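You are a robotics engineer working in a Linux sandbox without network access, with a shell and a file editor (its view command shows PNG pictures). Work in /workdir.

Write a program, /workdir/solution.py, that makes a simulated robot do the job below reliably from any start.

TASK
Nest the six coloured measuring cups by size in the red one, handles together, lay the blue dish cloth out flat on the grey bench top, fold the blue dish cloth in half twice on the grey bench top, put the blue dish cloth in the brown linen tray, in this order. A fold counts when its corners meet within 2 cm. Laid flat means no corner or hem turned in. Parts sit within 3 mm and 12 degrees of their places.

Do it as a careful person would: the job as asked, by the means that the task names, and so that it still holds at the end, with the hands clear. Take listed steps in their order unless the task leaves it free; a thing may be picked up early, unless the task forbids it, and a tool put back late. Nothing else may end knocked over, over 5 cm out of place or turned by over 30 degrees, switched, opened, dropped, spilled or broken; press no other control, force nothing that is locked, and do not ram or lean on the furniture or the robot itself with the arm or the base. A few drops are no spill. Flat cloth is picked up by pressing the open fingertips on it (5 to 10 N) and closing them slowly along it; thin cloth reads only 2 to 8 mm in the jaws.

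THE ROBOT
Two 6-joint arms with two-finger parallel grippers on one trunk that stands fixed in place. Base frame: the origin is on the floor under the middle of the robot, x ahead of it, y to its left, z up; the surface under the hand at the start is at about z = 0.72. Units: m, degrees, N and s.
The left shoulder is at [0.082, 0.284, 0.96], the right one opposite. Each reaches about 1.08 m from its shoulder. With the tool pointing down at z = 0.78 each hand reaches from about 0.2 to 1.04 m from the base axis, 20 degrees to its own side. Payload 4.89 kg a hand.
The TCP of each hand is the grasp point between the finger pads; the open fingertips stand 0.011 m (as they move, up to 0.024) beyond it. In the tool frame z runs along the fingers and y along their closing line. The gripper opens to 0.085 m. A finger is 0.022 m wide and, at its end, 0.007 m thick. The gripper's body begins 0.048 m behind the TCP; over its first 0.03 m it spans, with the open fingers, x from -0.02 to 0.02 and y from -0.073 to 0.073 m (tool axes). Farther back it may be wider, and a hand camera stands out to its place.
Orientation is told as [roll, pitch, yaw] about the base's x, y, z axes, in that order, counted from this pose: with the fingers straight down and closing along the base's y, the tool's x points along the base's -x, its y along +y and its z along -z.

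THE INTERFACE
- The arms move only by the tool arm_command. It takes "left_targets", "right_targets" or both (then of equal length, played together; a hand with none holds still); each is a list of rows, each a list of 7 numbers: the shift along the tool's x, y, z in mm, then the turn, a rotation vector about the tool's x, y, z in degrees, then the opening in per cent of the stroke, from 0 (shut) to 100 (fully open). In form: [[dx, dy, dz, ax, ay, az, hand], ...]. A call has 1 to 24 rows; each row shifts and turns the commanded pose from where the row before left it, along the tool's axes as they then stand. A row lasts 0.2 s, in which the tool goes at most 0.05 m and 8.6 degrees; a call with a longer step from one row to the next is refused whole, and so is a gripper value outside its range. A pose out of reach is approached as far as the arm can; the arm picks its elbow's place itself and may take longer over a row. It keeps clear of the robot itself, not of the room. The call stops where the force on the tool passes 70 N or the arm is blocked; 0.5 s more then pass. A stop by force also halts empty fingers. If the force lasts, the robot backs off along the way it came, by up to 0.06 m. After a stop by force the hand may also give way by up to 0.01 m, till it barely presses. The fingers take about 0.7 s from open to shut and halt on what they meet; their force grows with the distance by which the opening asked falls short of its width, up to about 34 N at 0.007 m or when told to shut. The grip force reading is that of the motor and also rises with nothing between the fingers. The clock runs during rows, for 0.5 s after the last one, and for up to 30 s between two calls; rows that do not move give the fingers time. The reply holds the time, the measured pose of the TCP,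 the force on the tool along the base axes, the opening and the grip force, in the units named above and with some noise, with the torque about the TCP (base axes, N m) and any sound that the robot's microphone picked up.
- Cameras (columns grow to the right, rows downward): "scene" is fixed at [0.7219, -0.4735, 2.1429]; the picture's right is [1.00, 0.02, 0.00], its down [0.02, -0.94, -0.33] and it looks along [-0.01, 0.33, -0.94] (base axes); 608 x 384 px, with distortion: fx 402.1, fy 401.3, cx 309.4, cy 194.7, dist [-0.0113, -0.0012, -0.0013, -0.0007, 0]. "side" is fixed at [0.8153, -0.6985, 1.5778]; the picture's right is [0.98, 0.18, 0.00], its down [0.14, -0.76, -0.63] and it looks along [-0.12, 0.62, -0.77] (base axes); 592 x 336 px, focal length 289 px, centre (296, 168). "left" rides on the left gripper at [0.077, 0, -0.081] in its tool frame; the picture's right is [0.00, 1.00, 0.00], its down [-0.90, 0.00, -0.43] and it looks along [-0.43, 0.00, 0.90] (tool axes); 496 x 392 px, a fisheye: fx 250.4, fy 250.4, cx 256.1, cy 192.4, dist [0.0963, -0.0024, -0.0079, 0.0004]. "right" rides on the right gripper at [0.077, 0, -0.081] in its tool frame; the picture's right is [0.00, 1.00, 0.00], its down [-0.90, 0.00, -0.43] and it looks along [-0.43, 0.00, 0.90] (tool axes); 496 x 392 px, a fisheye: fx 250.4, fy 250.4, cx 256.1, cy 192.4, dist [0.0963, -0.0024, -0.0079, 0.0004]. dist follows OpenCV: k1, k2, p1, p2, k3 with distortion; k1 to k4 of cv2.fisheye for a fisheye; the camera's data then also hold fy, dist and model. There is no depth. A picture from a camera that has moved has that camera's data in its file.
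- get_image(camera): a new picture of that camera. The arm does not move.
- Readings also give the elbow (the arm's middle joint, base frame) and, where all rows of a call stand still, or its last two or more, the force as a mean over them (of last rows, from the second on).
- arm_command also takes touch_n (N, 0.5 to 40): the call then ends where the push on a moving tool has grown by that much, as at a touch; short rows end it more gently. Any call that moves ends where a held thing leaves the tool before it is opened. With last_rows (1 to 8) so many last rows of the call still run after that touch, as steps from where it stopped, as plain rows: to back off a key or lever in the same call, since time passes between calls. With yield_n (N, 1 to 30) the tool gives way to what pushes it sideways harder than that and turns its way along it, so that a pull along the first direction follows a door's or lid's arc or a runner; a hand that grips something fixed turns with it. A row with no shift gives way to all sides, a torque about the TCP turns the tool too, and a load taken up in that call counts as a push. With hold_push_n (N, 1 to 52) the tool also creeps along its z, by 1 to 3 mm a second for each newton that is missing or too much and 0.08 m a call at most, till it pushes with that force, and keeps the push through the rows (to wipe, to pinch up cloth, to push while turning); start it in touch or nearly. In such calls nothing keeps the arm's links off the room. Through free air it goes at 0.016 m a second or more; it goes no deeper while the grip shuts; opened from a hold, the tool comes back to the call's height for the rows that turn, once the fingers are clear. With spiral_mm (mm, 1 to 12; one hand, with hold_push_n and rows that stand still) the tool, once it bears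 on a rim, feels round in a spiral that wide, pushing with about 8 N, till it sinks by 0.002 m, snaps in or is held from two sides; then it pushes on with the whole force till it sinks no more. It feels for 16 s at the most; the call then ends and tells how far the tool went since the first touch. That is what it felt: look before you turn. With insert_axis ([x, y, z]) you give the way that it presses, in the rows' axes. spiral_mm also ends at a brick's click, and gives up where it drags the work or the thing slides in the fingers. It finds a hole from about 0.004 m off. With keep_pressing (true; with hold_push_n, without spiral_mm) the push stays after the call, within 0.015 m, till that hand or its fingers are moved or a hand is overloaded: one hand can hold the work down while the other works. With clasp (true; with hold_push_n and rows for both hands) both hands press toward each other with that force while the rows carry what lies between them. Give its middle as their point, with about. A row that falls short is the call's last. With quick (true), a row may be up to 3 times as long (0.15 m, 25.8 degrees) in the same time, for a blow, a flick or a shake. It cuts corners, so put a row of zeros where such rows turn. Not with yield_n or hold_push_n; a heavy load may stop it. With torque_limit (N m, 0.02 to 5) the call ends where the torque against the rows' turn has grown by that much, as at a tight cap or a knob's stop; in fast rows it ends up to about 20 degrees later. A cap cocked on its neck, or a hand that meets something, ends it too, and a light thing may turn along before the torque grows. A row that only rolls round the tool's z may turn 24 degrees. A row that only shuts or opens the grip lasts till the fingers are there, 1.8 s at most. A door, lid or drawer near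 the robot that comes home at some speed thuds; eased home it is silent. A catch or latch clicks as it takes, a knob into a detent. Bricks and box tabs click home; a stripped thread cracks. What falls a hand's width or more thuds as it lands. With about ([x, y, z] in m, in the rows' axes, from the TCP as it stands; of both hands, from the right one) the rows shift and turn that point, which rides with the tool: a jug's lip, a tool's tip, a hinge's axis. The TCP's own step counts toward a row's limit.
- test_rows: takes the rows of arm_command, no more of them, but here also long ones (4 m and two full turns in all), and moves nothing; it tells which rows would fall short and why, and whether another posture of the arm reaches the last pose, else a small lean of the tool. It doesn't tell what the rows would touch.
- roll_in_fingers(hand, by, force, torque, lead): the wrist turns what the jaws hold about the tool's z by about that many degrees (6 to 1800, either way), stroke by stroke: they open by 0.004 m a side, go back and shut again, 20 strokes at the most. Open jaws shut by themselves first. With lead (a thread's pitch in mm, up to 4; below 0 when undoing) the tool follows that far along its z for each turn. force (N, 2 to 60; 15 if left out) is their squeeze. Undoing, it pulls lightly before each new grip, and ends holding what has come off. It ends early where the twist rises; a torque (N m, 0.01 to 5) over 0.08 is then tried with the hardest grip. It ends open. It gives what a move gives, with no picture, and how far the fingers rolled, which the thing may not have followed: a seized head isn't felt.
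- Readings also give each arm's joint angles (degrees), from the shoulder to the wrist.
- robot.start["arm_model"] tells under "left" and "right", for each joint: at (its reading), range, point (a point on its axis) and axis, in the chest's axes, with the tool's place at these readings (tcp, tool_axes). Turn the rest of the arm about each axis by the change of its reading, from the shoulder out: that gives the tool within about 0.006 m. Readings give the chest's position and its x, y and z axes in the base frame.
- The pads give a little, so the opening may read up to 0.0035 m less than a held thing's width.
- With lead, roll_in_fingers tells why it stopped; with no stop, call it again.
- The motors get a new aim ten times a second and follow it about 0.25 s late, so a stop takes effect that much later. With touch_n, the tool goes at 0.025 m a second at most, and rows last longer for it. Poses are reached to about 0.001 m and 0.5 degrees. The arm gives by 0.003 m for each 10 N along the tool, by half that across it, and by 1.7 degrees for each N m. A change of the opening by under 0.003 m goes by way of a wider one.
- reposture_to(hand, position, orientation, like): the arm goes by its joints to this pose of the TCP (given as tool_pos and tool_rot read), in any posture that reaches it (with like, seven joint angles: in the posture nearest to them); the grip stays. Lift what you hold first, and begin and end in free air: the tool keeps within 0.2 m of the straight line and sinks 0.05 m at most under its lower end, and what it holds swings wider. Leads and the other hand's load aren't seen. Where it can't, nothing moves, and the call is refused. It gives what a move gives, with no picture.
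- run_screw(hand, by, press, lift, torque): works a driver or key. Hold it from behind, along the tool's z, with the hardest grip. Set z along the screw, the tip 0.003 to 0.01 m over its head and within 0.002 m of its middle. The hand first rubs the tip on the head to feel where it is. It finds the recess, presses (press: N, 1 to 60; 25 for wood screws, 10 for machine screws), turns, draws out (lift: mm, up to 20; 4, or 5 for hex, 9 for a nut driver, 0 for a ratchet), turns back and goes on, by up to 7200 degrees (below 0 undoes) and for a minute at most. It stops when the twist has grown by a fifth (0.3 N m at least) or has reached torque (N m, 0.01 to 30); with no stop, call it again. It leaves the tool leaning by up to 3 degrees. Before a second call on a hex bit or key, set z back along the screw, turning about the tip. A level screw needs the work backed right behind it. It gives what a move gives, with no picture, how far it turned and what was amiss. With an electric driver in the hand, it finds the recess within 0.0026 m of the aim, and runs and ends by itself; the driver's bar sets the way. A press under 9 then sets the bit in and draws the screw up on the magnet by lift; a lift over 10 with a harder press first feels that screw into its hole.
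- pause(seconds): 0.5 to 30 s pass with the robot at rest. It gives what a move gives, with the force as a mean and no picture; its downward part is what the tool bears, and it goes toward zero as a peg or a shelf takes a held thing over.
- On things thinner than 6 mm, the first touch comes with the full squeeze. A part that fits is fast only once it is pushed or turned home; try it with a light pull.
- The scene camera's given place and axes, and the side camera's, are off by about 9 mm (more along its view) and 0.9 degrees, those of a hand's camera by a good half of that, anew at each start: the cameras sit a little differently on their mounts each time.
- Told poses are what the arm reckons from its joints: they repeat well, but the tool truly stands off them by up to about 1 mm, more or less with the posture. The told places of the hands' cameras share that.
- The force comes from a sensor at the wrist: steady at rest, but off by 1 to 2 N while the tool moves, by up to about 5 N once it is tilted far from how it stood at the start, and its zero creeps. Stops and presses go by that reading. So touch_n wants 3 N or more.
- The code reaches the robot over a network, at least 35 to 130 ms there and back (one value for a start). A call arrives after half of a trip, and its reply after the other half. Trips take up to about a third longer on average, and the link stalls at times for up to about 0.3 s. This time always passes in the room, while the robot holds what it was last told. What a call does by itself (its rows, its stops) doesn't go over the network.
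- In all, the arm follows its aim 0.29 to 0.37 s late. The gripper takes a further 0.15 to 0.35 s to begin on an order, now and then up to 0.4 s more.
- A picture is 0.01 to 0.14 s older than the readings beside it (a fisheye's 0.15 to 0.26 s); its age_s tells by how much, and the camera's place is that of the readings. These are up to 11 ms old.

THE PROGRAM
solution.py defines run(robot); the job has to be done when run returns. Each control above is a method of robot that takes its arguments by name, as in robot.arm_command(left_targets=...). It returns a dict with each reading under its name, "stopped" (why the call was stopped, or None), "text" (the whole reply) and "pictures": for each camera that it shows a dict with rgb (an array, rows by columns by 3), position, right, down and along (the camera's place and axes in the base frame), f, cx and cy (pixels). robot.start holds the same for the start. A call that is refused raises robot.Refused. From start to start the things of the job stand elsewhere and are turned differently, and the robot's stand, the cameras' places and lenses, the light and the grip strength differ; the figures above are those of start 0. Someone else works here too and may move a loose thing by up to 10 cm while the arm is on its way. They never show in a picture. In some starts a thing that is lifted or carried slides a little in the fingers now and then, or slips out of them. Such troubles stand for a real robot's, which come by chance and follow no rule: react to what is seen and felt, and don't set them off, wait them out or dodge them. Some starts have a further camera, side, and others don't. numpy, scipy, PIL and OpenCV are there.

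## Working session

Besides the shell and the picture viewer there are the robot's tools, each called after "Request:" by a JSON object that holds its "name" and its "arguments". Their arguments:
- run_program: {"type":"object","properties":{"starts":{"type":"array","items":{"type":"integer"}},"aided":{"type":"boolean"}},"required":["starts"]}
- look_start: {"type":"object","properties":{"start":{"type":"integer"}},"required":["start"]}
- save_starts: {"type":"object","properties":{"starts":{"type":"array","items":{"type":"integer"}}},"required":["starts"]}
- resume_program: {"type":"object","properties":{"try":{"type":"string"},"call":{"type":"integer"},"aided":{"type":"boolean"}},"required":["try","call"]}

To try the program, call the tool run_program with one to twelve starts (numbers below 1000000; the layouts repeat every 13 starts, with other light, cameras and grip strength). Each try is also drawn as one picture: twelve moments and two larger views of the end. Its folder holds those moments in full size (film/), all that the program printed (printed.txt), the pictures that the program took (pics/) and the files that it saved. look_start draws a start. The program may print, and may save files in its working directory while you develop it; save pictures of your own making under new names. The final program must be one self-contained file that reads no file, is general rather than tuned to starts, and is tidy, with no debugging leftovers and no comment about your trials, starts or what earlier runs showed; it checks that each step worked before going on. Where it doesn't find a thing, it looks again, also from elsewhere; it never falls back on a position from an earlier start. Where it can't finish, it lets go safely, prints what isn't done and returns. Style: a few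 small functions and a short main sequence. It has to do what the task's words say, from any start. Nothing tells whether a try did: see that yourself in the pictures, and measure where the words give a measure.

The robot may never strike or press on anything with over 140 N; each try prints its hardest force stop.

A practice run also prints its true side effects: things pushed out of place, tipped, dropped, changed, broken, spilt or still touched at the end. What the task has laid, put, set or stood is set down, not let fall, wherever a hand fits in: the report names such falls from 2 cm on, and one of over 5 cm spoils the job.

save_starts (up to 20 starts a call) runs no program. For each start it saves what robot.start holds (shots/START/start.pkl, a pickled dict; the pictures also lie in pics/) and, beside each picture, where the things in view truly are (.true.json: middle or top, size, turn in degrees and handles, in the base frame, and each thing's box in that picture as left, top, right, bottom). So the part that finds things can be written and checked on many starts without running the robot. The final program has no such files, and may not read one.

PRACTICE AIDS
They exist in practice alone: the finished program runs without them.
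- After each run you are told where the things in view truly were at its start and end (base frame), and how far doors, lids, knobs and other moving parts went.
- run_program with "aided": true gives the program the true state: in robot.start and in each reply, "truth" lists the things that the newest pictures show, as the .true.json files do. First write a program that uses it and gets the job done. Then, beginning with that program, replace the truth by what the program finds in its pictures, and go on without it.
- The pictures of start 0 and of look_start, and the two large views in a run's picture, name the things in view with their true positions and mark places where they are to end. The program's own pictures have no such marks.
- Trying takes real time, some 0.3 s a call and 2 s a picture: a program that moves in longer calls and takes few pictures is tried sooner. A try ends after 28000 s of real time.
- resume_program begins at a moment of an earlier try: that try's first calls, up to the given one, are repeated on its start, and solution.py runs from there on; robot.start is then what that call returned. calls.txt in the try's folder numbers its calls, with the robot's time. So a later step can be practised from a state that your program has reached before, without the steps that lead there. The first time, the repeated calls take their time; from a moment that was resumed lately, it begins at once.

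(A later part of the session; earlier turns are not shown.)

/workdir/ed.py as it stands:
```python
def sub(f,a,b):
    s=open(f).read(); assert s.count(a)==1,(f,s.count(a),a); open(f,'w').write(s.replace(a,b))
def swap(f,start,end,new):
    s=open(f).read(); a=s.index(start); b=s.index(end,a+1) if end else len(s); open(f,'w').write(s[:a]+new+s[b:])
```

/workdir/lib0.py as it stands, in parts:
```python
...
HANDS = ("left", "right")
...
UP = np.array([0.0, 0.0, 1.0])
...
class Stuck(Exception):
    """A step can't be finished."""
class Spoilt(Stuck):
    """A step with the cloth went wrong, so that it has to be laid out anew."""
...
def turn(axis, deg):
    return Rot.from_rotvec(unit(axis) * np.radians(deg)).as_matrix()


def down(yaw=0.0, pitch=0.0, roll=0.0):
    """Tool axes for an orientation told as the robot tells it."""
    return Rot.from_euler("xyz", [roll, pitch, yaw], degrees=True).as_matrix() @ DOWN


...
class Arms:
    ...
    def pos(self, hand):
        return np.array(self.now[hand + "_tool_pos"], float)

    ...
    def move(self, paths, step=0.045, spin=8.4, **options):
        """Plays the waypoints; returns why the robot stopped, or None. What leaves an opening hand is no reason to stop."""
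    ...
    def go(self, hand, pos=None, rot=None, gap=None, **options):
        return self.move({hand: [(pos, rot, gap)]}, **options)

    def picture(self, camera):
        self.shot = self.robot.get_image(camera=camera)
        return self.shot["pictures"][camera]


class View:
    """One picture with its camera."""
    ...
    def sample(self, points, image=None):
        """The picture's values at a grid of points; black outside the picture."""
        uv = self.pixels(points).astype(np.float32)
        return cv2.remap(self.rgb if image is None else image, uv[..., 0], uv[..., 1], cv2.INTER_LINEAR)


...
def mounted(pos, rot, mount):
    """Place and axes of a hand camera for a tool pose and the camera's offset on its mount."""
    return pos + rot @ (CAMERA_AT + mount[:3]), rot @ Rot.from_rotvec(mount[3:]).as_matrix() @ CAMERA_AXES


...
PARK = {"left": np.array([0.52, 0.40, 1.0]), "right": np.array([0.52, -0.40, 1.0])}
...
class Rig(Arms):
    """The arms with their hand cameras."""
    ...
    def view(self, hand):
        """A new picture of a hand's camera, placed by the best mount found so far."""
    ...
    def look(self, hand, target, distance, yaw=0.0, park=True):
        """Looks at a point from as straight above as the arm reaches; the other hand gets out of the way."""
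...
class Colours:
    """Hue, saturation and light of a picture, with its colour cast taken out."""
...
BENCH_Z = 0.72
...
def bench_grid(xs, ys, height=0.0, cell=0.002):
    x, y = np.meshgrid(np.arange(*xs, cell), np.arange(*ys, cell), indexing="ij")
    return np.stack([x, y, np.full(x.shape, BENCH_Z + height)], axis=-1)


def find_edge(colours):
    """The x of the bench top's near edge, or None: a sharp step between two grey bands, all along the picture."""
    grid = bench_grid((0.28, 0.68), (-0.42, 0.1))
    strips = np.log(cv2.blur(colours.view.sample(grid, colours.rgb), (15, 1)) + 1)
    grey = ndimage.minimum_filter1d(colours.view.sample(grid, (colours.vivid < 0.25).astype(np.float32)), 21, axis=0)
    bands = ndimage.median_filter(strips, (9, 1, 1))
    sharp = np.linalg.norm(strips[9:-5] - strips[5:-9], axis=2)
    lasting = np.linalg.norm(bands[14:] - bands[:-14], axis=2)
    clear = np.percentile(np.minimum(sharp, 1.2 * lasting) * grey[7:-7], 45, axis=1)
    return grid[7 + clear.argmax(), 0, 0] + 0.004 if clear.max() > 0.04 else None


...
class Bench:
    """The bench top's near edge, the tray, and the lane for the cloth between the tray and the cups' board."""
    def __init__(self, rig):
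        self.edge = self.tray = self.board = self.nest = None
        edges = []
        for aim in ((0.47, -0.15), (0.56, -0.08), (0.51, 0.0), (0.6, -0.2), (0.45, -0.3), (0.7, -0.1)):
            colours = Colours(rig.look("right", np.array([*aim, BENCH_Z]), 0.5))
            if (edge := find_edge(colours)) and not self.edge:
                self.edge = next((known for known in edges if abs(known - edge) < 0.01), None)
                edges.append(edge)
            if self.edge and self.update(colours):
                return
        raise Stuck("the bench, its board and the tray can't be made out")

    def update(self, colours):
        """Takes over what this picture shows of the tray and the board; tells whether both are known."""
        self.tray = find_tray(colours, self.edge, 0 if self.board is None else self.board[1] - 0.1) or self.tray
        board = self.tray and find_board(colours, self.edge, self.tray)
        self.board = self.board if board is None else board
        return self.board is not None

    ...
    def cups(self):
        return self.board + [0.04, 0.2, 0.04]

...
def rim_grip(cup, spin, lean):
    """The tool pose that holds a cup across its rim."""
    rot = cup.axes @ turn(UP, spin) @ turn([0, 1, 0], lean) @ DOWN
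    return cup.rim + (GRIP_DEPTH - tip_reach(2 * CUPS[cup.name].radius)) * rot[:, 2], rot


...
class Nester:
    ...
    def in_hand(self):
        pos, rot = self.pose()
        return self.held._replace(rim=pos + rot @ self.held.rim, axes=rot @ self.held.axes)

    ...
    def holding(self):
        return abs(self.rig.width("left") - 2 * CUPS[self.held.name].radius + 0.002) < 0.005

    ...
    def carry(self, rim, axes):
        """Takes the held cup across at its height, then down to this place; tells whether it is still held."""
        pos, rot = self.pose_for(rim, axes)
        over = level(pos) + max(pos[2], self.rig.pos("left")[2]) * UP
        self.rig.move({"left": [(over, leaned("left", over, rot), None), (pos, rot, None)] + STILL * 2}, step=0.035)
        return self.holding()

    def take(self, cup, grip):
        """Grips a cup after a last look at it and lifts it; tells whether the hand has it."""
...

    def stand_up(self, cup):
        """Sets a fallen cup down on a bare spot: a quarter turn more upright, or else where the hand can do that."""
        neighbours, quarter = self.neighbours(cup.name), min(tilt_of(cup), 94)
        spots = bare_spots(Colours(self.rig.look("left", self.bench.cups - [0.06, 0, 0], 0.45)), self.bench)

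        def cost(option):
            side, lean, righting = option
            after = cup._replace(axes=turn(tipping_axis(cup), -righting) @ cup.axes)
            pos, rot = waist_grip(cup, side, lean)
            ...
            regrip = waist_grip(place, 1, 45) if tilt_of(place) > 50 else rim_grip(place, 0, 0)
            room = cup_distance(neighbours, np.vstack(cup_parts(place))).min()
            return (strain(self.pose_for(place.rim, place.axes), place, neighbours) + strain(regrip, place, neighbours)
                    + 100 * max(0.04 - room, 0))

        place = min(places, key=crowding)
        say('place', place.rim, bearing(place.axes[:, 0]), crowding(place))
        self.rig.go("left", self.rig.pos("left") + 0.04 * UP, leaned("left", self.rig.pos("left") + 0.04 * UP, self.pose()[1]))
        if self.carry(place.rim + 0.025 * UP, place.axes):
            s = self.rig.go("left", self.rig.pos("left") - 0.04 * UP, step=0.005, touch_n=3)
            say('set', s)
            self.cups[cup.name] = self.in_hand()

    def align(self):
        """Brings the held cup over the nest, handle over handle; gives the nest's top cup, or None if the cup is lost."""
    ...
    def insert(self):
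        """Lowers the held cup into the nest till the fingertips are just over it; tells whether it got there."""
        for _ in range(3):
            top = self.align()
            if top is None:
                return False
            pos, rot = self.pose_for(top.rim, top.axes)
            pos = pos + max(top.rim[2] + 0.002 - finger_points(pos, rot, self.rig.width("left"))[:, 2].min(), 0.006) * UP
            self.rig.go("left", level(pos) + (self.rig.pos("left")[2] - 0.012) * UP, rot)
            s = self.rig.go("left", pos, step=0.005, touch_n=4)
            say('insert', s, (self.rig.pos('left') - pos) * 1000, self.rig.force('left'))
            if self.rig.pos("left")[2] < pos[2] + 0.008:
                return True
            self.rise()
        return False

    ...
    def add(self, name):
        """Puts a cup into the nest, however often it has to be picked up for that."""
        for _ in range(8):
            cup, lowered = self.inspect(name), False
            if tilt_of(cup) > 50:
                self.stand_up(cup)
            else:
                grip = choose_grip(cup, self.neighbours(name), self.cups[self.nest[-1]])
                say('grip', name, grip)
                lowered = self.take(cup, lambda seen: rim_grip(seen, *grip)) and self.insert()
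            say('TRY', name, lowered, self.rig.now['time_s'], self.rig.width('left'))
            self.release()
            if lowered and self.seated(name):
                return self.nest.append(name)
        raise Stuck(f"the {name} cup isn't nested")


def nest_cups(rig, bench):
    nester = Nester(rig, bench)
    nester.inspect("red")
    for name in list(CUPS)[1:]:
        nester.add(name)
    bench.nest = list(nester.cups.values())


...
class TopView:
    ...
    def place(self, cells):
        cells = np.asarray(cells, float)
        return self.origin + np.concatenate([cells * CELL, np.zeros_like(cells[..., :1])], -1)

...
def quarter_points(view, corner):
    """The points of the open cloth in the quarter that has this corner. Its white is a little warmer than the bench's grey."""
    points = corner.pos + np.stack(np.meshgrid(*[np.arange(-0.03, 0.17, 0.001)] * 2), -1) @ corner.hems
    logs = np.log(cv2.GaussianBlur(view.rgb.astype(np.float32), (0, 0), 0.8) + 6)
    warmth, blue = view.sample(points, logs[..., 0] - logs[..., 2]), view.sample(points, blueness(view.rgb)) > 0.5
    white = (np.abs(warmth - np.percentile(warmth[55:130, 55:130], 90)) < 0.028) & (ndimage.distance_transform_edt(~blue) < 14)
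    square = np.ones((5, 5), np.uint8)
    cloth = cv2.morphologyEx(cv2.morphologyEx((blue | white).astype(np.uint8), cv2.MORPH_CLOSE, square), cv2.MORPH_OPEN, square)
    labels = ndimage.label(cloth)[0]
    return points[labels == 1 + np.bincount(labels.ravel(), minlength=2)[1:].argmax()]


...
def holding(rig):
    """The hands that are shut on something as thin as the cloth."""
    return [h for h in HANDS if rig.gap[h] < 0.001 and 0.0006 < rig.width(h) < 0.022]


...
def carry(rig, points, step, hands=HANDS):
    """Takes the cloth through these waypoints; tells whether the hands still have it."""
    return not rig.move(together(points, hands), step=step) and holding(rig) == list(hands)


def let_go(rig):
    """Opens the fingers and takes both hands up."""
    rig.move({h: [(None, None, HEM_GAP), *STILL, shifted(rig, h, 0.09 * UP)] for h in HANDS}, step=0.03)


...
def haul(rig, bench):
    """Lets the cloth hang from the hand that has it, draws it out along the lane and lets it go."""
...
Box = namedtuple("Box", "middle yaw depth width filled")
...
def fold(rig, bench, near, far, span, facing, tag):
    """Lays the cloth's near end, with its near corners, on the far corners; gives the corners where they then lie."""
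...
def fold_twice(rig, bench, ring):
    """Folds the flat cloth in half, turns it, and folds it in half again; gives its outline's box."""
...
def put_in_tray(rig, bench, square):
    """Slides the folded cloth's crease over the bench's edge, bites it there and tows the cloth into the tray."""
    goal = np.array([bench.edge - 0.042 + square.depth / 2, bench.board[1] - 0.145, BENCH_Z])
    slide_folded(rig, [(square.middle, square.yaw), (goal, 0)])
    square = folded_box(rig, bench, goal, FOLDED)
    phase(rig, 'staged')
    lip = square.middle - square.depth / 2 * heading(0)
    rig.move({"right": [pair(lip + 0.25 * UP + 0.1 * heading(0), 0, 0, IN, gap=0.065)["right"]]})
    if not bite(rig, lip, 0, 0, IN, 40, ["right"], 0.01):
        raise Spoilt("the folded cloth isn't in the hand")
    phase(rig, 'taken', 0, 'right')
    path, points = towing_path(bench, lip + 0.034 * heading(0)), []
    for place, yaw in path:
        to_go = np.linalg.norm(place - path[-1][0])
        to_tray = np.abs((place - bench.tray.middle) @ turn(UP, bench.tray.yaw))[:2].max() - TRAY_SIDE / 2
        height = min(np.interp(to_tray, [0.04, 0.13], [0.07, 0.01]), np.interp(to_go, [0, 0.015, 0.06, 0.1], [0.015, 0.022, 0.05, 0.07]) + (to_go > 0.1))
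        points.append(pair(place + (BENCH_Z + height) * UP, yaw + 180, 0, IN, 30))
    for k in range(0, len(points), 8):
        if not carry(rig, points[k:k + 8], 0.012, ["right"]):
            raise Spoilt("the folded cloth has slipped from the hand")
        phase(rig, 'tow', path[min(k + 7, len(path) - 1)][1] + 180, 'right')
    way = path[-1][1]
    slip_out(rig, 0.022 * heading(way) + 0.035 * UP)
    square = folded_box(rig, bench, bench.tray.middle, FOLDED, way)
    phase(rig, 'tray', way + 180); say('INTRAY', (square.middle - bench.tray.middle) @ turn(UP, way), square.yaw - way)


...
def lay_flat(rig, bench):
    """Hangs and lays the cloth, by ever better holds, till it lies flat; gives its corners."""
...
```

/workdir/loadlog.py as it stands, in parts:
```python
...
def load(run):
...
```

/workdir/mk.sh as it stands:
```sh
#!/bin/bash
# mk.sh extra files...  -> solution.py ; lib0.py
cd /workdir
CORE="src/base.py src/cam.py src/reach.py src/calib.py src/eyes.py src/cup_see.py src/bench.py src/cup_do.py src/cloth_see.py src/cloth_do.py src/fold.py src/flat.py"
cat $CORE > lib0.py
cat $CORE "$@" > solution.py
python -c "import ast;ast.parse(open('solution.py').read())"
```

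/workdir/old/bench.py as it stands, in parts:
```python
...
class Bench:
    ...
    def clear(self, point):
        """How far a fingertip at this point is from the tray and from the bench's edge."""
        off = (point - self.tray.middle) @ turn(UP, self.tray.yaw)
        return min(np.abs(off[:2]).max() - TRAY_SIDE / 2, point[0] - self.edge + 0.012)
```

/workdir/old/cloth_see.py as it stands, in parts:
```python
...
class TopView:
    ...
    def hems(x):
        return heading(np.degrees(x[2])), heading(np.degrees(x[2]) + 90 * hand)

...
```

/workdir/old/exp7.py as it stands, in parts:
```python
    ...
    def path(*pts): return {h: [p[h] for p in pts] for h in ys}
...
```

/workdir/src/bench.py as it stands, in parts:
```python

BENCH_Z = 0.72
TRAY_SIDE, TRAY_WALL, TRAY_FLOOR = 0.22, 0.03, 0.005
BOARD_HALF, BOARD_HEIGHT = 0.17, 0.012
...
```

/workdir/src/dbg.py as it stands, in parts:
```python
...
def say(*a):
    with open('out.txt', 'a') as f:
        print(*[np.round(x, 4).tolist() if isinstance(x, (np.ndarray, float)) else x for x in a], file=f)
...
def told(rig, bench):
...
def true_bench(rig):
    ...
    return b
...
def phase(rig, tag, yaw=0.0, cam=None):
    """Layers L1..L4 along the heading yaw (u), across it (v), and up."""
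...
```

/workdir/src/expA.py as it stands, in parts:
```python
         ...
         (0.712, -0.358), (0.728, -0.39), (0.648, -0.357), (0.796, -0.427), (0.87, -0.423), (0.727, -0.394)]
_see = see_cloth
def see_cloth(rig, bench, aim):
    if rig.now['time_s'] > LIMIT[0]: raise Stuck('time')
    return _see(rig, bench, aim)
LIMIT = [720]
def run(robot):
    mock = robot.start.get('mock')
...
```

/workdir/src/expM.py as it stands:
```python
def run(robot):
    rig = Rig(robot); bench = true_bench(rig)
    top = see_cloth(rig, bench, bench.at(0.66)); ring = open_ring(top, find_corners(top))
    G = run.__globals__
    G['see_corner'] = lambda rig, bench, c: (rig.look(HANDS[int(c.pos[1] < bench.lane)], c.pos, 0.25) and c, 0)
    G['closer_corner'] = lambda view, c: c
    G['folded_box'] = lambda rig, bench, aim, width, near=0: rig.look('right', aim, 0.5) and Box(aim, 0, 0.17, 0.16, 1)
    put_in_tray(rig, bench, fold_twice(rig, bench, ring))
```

```bash
cd /workdir; cat > e2.py <<'E'
from ed import *
# fingers are no cloth
sub('src/cloth_see.py','''    square = np.ones((5, 5), np.uint8)
    cloth = cv2.morphologyEx(cv2.morphologyEx((blue | white).astype(np.uint8), cv2.MORPH_CLOSE, square), cv2.MORPH_OPEN, square)
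''','''    light, square = view.sample(points, logs[..., 2]), np.ones((5, 5), np.uint8)
    cloth = ((blue | white) & (light > np.median(light[55:130, 55:130]) - 0.7)).astype(np.uint8)
    cloth = cv2.morphologyEx(cv2.morphologyEx(cloth, cv2.MORPH_CLOSE, square), cv2.MORPH_OPEN, square)
''')
# close look at the edge
swap('src/bench.py','def find_edge(','    strips = ','''def find_edge(colours, low, high):
    """The x of the bench top's near edge, between these two, or None: a sharp step between grey bands, all along the picture."""
    _, y, height = colours.view.pos - BENCH_Z * UP
    grid = bench_grid((low, high), (y - height / 2, y + height / 2), cell=height / 250)
''')
sub('src/bench.py','grid[7 + clear.argmax(), 0, 0] + 0.004 if','grid[7 + clear.argmax(), 0, 0] if')
swap('src/bench.py','''        edges = []''','''        raise Stuck("the bench''','''        for aim in ((0.47, -0.15), (0.56, -0.08), (0.51, 0.0), (0.6, -0.2), (0.45, -0.3), (0.7, -0.1)):
            colours = Colours(rig.look("right", np.array([*aim, BENCH_Z]), 0.5))
            if not self.edge and (rough := find_edge(colours, 0.28, 0.68)):
                closer = Colours(rig.look("right", np.array([rough + 0.02, -0.05, BENCH_Z]), 0.24))
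                self.edge = find_edge(closer, rough - 0.03, rough + 0.035)
                say('EDGE', rough, self.edge)
            elif self.edge and self.update(colours):
                return
''')
# cups: never drop
sub('src/cup_do.py','''        if self.carry(place.rim + 0.025 * UP, place.axes):
            s = self.rig.go("left", self.rig.pos("left") - 0.04 * UP, step=0.005, touch_n=3)
            say('set', s)
            self.cups[cup.name] = self.in_hand()
''','''        self.set_down(place)
''')
sub('src/cup_do.py','''    def stand_up(self''','''    def set_down(self, place):
        """Lowers the held cup at a place till it touches."""
        if self.carry(place.rim + 0.025 * UP, place.axes):
            self.rig.go("left", self.rig.pos("left") - 0.04 * UP, step=0.005, touch_n=3)
            self.cups[place.name] = self.in_hand()

    def stand_up(self''')
sub('src/cup_do.py','''                lowered = self.take(cup, lambda seen: rim_grip(seen, *grip)) and self.insert()
''','''                if self.take(cup, lambda seen: rim_grip(seen, *grip)) and not (lowered := self.insert()) and self.holding():
                    self.set_down(cup)
''')
sub('src/cup_do.py','''            top = self.align()
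            if top is None:
''','''            try:
                top = self.align()
            except Stuck:
                top = None
            if top is None:
''')
swap('src/fold.py','''    for k in range(0, len(points), 8):''','''    way = path[-1][1]''','''    if not carry(rig, points, 0.012, ["right"]):
        raise Spoilt("the folded cloth has slipped from the hand")
    phase(rig, 'towed', path[-1][1] + 180, 'right')
''')
open('src/fold.py','a').write('''    if np.abs((square.middle - bench.tray.middle) @ turn(UP, way))[:2].max() > 0.028:
        raise Spoilt("the folded cloth lies on the tray's rim")
''')
open('src/main.py','w').write('''

STEPS = ("nest the cups", "lay the cloth out flat", "fold it twice", "put it in the tray")


def do_job(rig):
    """Does the steps in their order, and tells after each how many stand done."""
    bench = Bench(rig)
    told(rig, bench)
    nest_cups(rig, bench)
    say('NESTED', rig.now['time_s'])
    for _ in range(4):
        try:
            yield 1
            corners = lay_flat(rig, bench)
            yield 2
            square = fold_twice(rig, bench, corners)
            yield 3
            put_in_tray(rig, bench, square)
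            yield 4
            return
        except Spoilt as why:
            print(f"Once more, since {why}.")
            say('SPOILT', why, rig.now['time_s'])
            haul(rig, bench)
    raise Stuck("the cloth keeps coming undone")


def run(robot):
    rig, done = Rig(robot), 0
    try:
        for done in do_job(rig):
            pass
    except (Stuck, robot.Refused) as why:
        print(f"Stopped, since {why}. Not done: {', '.join(STEPS[done:])}.")
    let_go(rig)
    rig.move({h: [(PARK[h], down(), None)] for h in HANDS})
''')
open('src/expA.py','w').write('''
_see = see_cloth
def see_cloth(rig, bench, aim):
    if rig.now['time_s'] > 900: raise Stuck('time')
    return _see(rig, bench, aim)
''')
open('src/expM.py','w').write('''
G = run.__globals__
G['Bench'].__init__ = lambda self, rig: self.__dict__.update(true_bench(rig).__dict__)
G['nest_cups'] = lambda rig, bench: None
G['see_corner'] = lambda rig, bench, c: rig.look(HANDS[int(c.pos[1] < bench.lane)], c.pos, 0.25) and c
G['closer_corner'] = lambda view, c: c._replace(kind=int(c.hems.sum(0)[0] > 0))
G['folded_box'] = lambda rig, bench, aim, width, near=0: rig.look('right', aim, 0.5) and Box(aim, 0, 0.17, 0.16, 1)
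''')
E
python e2.py; ./mk.sh src/main.py src/dbg.py src/expM.py && for s in 8 6 4; do python mock.py $s flat | sort | uniq -c | head -20; done; cut -c1-200 /tmp/mock/out.txt | head -5
cat > t17.py <<'E'
from lib0 import *
from loadlog import load
from zoom import logged
import glob
for d in sorted(glob.glob('runs/036_start*')):
    L=load(d); r=L[0][2]; cam=L[0][1]; v=View(r['pictures'][cam]); ro=r[cam+'_tool_rot']; v.pos,v.axes=mounted(np.array(r[cam+'_tool_pos']),down(ro[2],ro[1],ro[0]),r['mount'][0])
    t=next(t for e in L for t in e[2].get('truth',[]) if t['name']=='grey bench top'); x=t['top'][0]-0.345
    out=[]
    for e in L:
        if e[0]!='view': continue
        r=e[2];cam=e[1]; v=View(r['pictures'][cam]); ro=r[cam+'_tool_rot']; v.pos,v.axes=mounted(np.array(r[cam+'_tool_pos']),down(ro[2],ro[1],ro[0]),r['mount'][0])
        if 0.93<v.pos[2]<1.0 and 0<v.pos[0]-x<0.09 and abs(v.pos[1])<0.25:
            f=find_edge(Colours(v),x-0.03,x+0.035); out.append(f and round((f-x)*1000))
    v=View(L[0][2]['pictures']['right']); r=L[0][2]; ro=r['right_tool_rot']; v.pos,v.axes=mounted(np.array(r['right_tool_pos']),down(ro[2],ro[1],ro[0]),r['mount'][0]); f=find_edge(Colours(v),0.28,0.68)
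    print(d[-3:],round(x,3),f and round((f-x)*1000),out)
E
python t17.py
```

```text
      1 calls 53 time 174
      1 calls 52 time 168
      1 calls 56 time 187
BENCH 0.544 -0.0235 [0.884, -0.346, 0.725] -11.0 [0.744, 0.17, 0.72] ('err', 0.0, [0.0, 0.0, 0.0], np.float64(0.0))
NESTED 0.0
SEE 0 #1 open t 3.8 area 0.999 [] ('open', 0.23, [178, 101, 32, 223], 0.779) None
CLOSE #2 15.8 [178, 101, 32, 223] 0.779 [340, 336, 339, 340, 341] [332, 331, 333, 334, 335] w0:148 w0:190 b4:162 b0:194 0
FLAT [178, 101, 32, 223] 0.779 err [[-149, 6], [-115, -152], [148, -68], [193, 22]]
169 0.544 -3 []
170 0.444 -7 [-4, -5, -4, -6, -5, -4]
171 0.444 -5 []
172 0.494 -9 [-7, -4, -8, -5, -8, -5, -6, -5, -8, -5, -7, -5, -8, -5]
173 0.544 -7 [-5, -4, -3, -4, -5]
174 0.544 -12 [-3]
175 0.394 -11 []
176 0.394 -13 []
177 0.444 -7 [-5, -4, -5, -4, -4, -5, -5, -4, -4, -5]
178 0.444 0 [-4, -2, -3, -3, -3, -2, -4, -2, -4, -2, -4, -3, -4]
179 0.544 -7 [-6, -6, -6, -6, -6, -6, -4, -6, -6, -6, -6, -6, -5, -5, -5]
180 0.544 -11 [-7, -6, -6, -7, -6]
```

```bash
cd /workdir; python - <<'E'
import json,glob
for f in glob.glob('shots/8/pics/*scene*.true.json'):
    for t in json.load(open(f))['things']:
        if 'bench' in t['name'] or 'tray' in t['name']: print(t)
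E
grep -n "edge" src/bench.py src/cloth_do.py src/fold.py src/flat.py src/cup_do.py src/cloth_see.py | grep -v '"""' | cut -c1-170
```

```text
{'name': 'grey bench top', 'top': [0.789, -0.04, 0.72], 'size': [1.21, 0.69], 'yaw': -90.0}
{'name': 'linen tray', 'top': [0.728, -0.39, 0.725], 'size': [0.21, 0.21], 'yaw': -75.0}
{'name': 'brown linen tray', 'centre': [0.728, -0.39, 0.735], 'size': [0.22, 0.22, 0.03], 'yaw': -75.0, 'tilt': 0, 'foot_top_z': [0.72, 0.75], 'box': [298, 273, 377, 354]}
src/bench.py:14:def find_edge(colours, low, high):
src/bench.py:27:def wooden_patches(colours, edge, height):
src/bench.py:29:    grid = bench_grid((edge + 0.01, edge + 0.62), (-0.68, 0.55), height)
src/bench.py:35:def find_tray(colours, edge, limit):
src/bench.py:37:    for points in sorted(wooden_patches(colours, edge, TRAY_WALL), key=lambda patch: patch[:, 1].mean()):
src/bench.py:49:def find_board(colours, edge, tray):
src/bench.py:51:    for points in wooden_patches(colours, edge, 0):
src/bench.py:62:        self.edge = self.tray = self.board = self.nest = None
src/bench.py:65:            if not self.edge and (rough := find_edge(colours, 0.28, 0.68)):
src/bench.py:67:                self.edge = find_edge(closer, rough - 0.03, rough + 0.035)
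src/bench.py:68:                say('EDGE', rough, self.edge)
src/bench.py:69:            elif self.edge and self.update(colours):
src/bench.py:75:        self.tray = find_tray(colours, self.edge, 0 if self.board is None else self.board[1] - 0.1) or self.tray
src/bench.py:76:        board = self.tray and find_board(colours, self.edge, self.tray)
src/bench.py:104:        return min((things - balls[:, 3]).min(), fingers[::4, 0].min() - self.edge + 0.006)
src/cloth_do.py:71:def edge_grip(place, inward):
src/cloth_do.py:93:        first = edge_grip(corner.pos + (P['inset'] - 0.015) * corner.hems[hem], corner.hems[1 - hem])
src/cloth_do.py:95:            yield Hold((first, edge_grip(spot.pos, spot.hems[1 - hem])), min(length - 0.02, 0.28),
src/cloth_do.py:101:    tips = [(edge_grip(place, inward), 1.05 - bluntness) for place, inward, bluntness in find_tips(top)]
src/cloth_do.py:102:    tips += [(edge_grip(c.pos, unit(c.hems.sum(axis=0))), c.fit) for c in corners]
src/cloth_do.py:199:def laying_path(plan, edge):
src/cloth_do.py:202:        return [(edge + 0.08, 0.42), (edge - 0.05, 0.42), (edge - 0.05, 0.25), (edge + 0.12, 0.13), (edge + 0.39, 0.02)]
src/cloth_do.py:204:        far = max(edge + 0.335, 0.84)
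src/cloth_do.py:205:        return [(edge + 0.05, 0.37), (edge - 0.04, 0.36), (edge - 0.04, 0.27), (edge + 0.12, 0.19), (far - 0.06, 0.05), (far, 0.006)]
src/cloth_do.py:206:    near = max(edge + 0.03, 0.5)
src/cloth_do.py:217:            if carry(rig, [pair(bench.at(bench.edge + x, height), 0, span, OUT) for x, height in path], 0.04, hands):
src/cloth_do.py:225:    path = [bench.at(*point) + [0, aside, 0] for point in laying_path(plan, bench.edge)]
src/cloth_do.py:249:    grips = [edge_grip(place, inward) for place, inward, _ in find_tips(top)] + [Grip(middle, heading(yaw), 0.07, None) for yaw in (0, 90)]
src/fold.py:5:OVERHANG, TAB = 0.027, 0.022           # how far a hem is slid over the bench's edge, and how deep the jaws take it
src/fold.py:89:        (middle, yaw), goal = end_of(near), bench.at(bench.edge - OVERHANG)
src/fold.py:94:    raise Spoilt("the cloth can't be brought over the bench's edge")
src/fold.py:141:    strip = folded_box(rig, bench, bench.at(bench.edge + 0.2), SIDE)
src/fold.py:143:    middle, goal = middle - FOLDED / 2 * heading(yaw), bench.at(bench.edge + SIDE / 2 - OVERHANG)
src/fold.py:147:    return folded_box(rig, bench, bench.at(bench.edge + 0.2), FOLDED)
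src/fold.py:168:    goal = np.array([bench.edge - 0.042 + square.depth / 2, bench.board[1] - 0.145, BENCH_Z])
src/flat.py:59:    hem = bench.at(bench.edge - OVERHANG)
src/flat.py:65:            rig, [pair(bench.at(bench.edge + x, height), 0, HEM_SPAN, IN, lean) for x, height, lean in path], 0.03):
src/flat.py:83:        if top.body[:, 0].min() < bench.edge + 0.016:
src/flat.py:84:            slide_end(rig, *end_of(box_corners(box)[:1:-1]), bench.at(bench.edge + SIDE + 0.03), -0.06)
src/flat.py:99:        top = see_cloth(rig, bench, bench.at(bench.edge + 0.2))
src/flat.py:108:        top = see_cloth(rig, bench, bench.at(bench.edge + 0.22))
src/flat.py:112:            top, best = see_cloth(rig, bench, bench.at(bench.edge + 0.22)), 0
src/cup_do.py:73:    x, y = np.meshgrid(np.arange(bench.edge, bench.edge + 0.4, 0.004), np.arange(-0.3, 0.25, 0.004) + bench.cups[1])
src/cloth_see.py:173:    detours = [bench.at(bench.edge + 0.2), bench.tray.middle, bench.at(bench.edge + 0.45), bench.cups]
```

```bash
cd /workdir; python - <<'E'
from ed import *
sub('src/bench.py','grid[7 + clear.argmax(), 0, 0] if','grid[7 + clear.argmax(), 0, 0] + EDGE_TRIM if')
sub('src/bench.py','BENCH_Z = 0.72\n','BENCH_Z, EDGE_TRIM = 0.72, 0.005\n')
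E
./mk.sh src/main.py src/dbg.py src/expA.py
```

```text
(no output)
```

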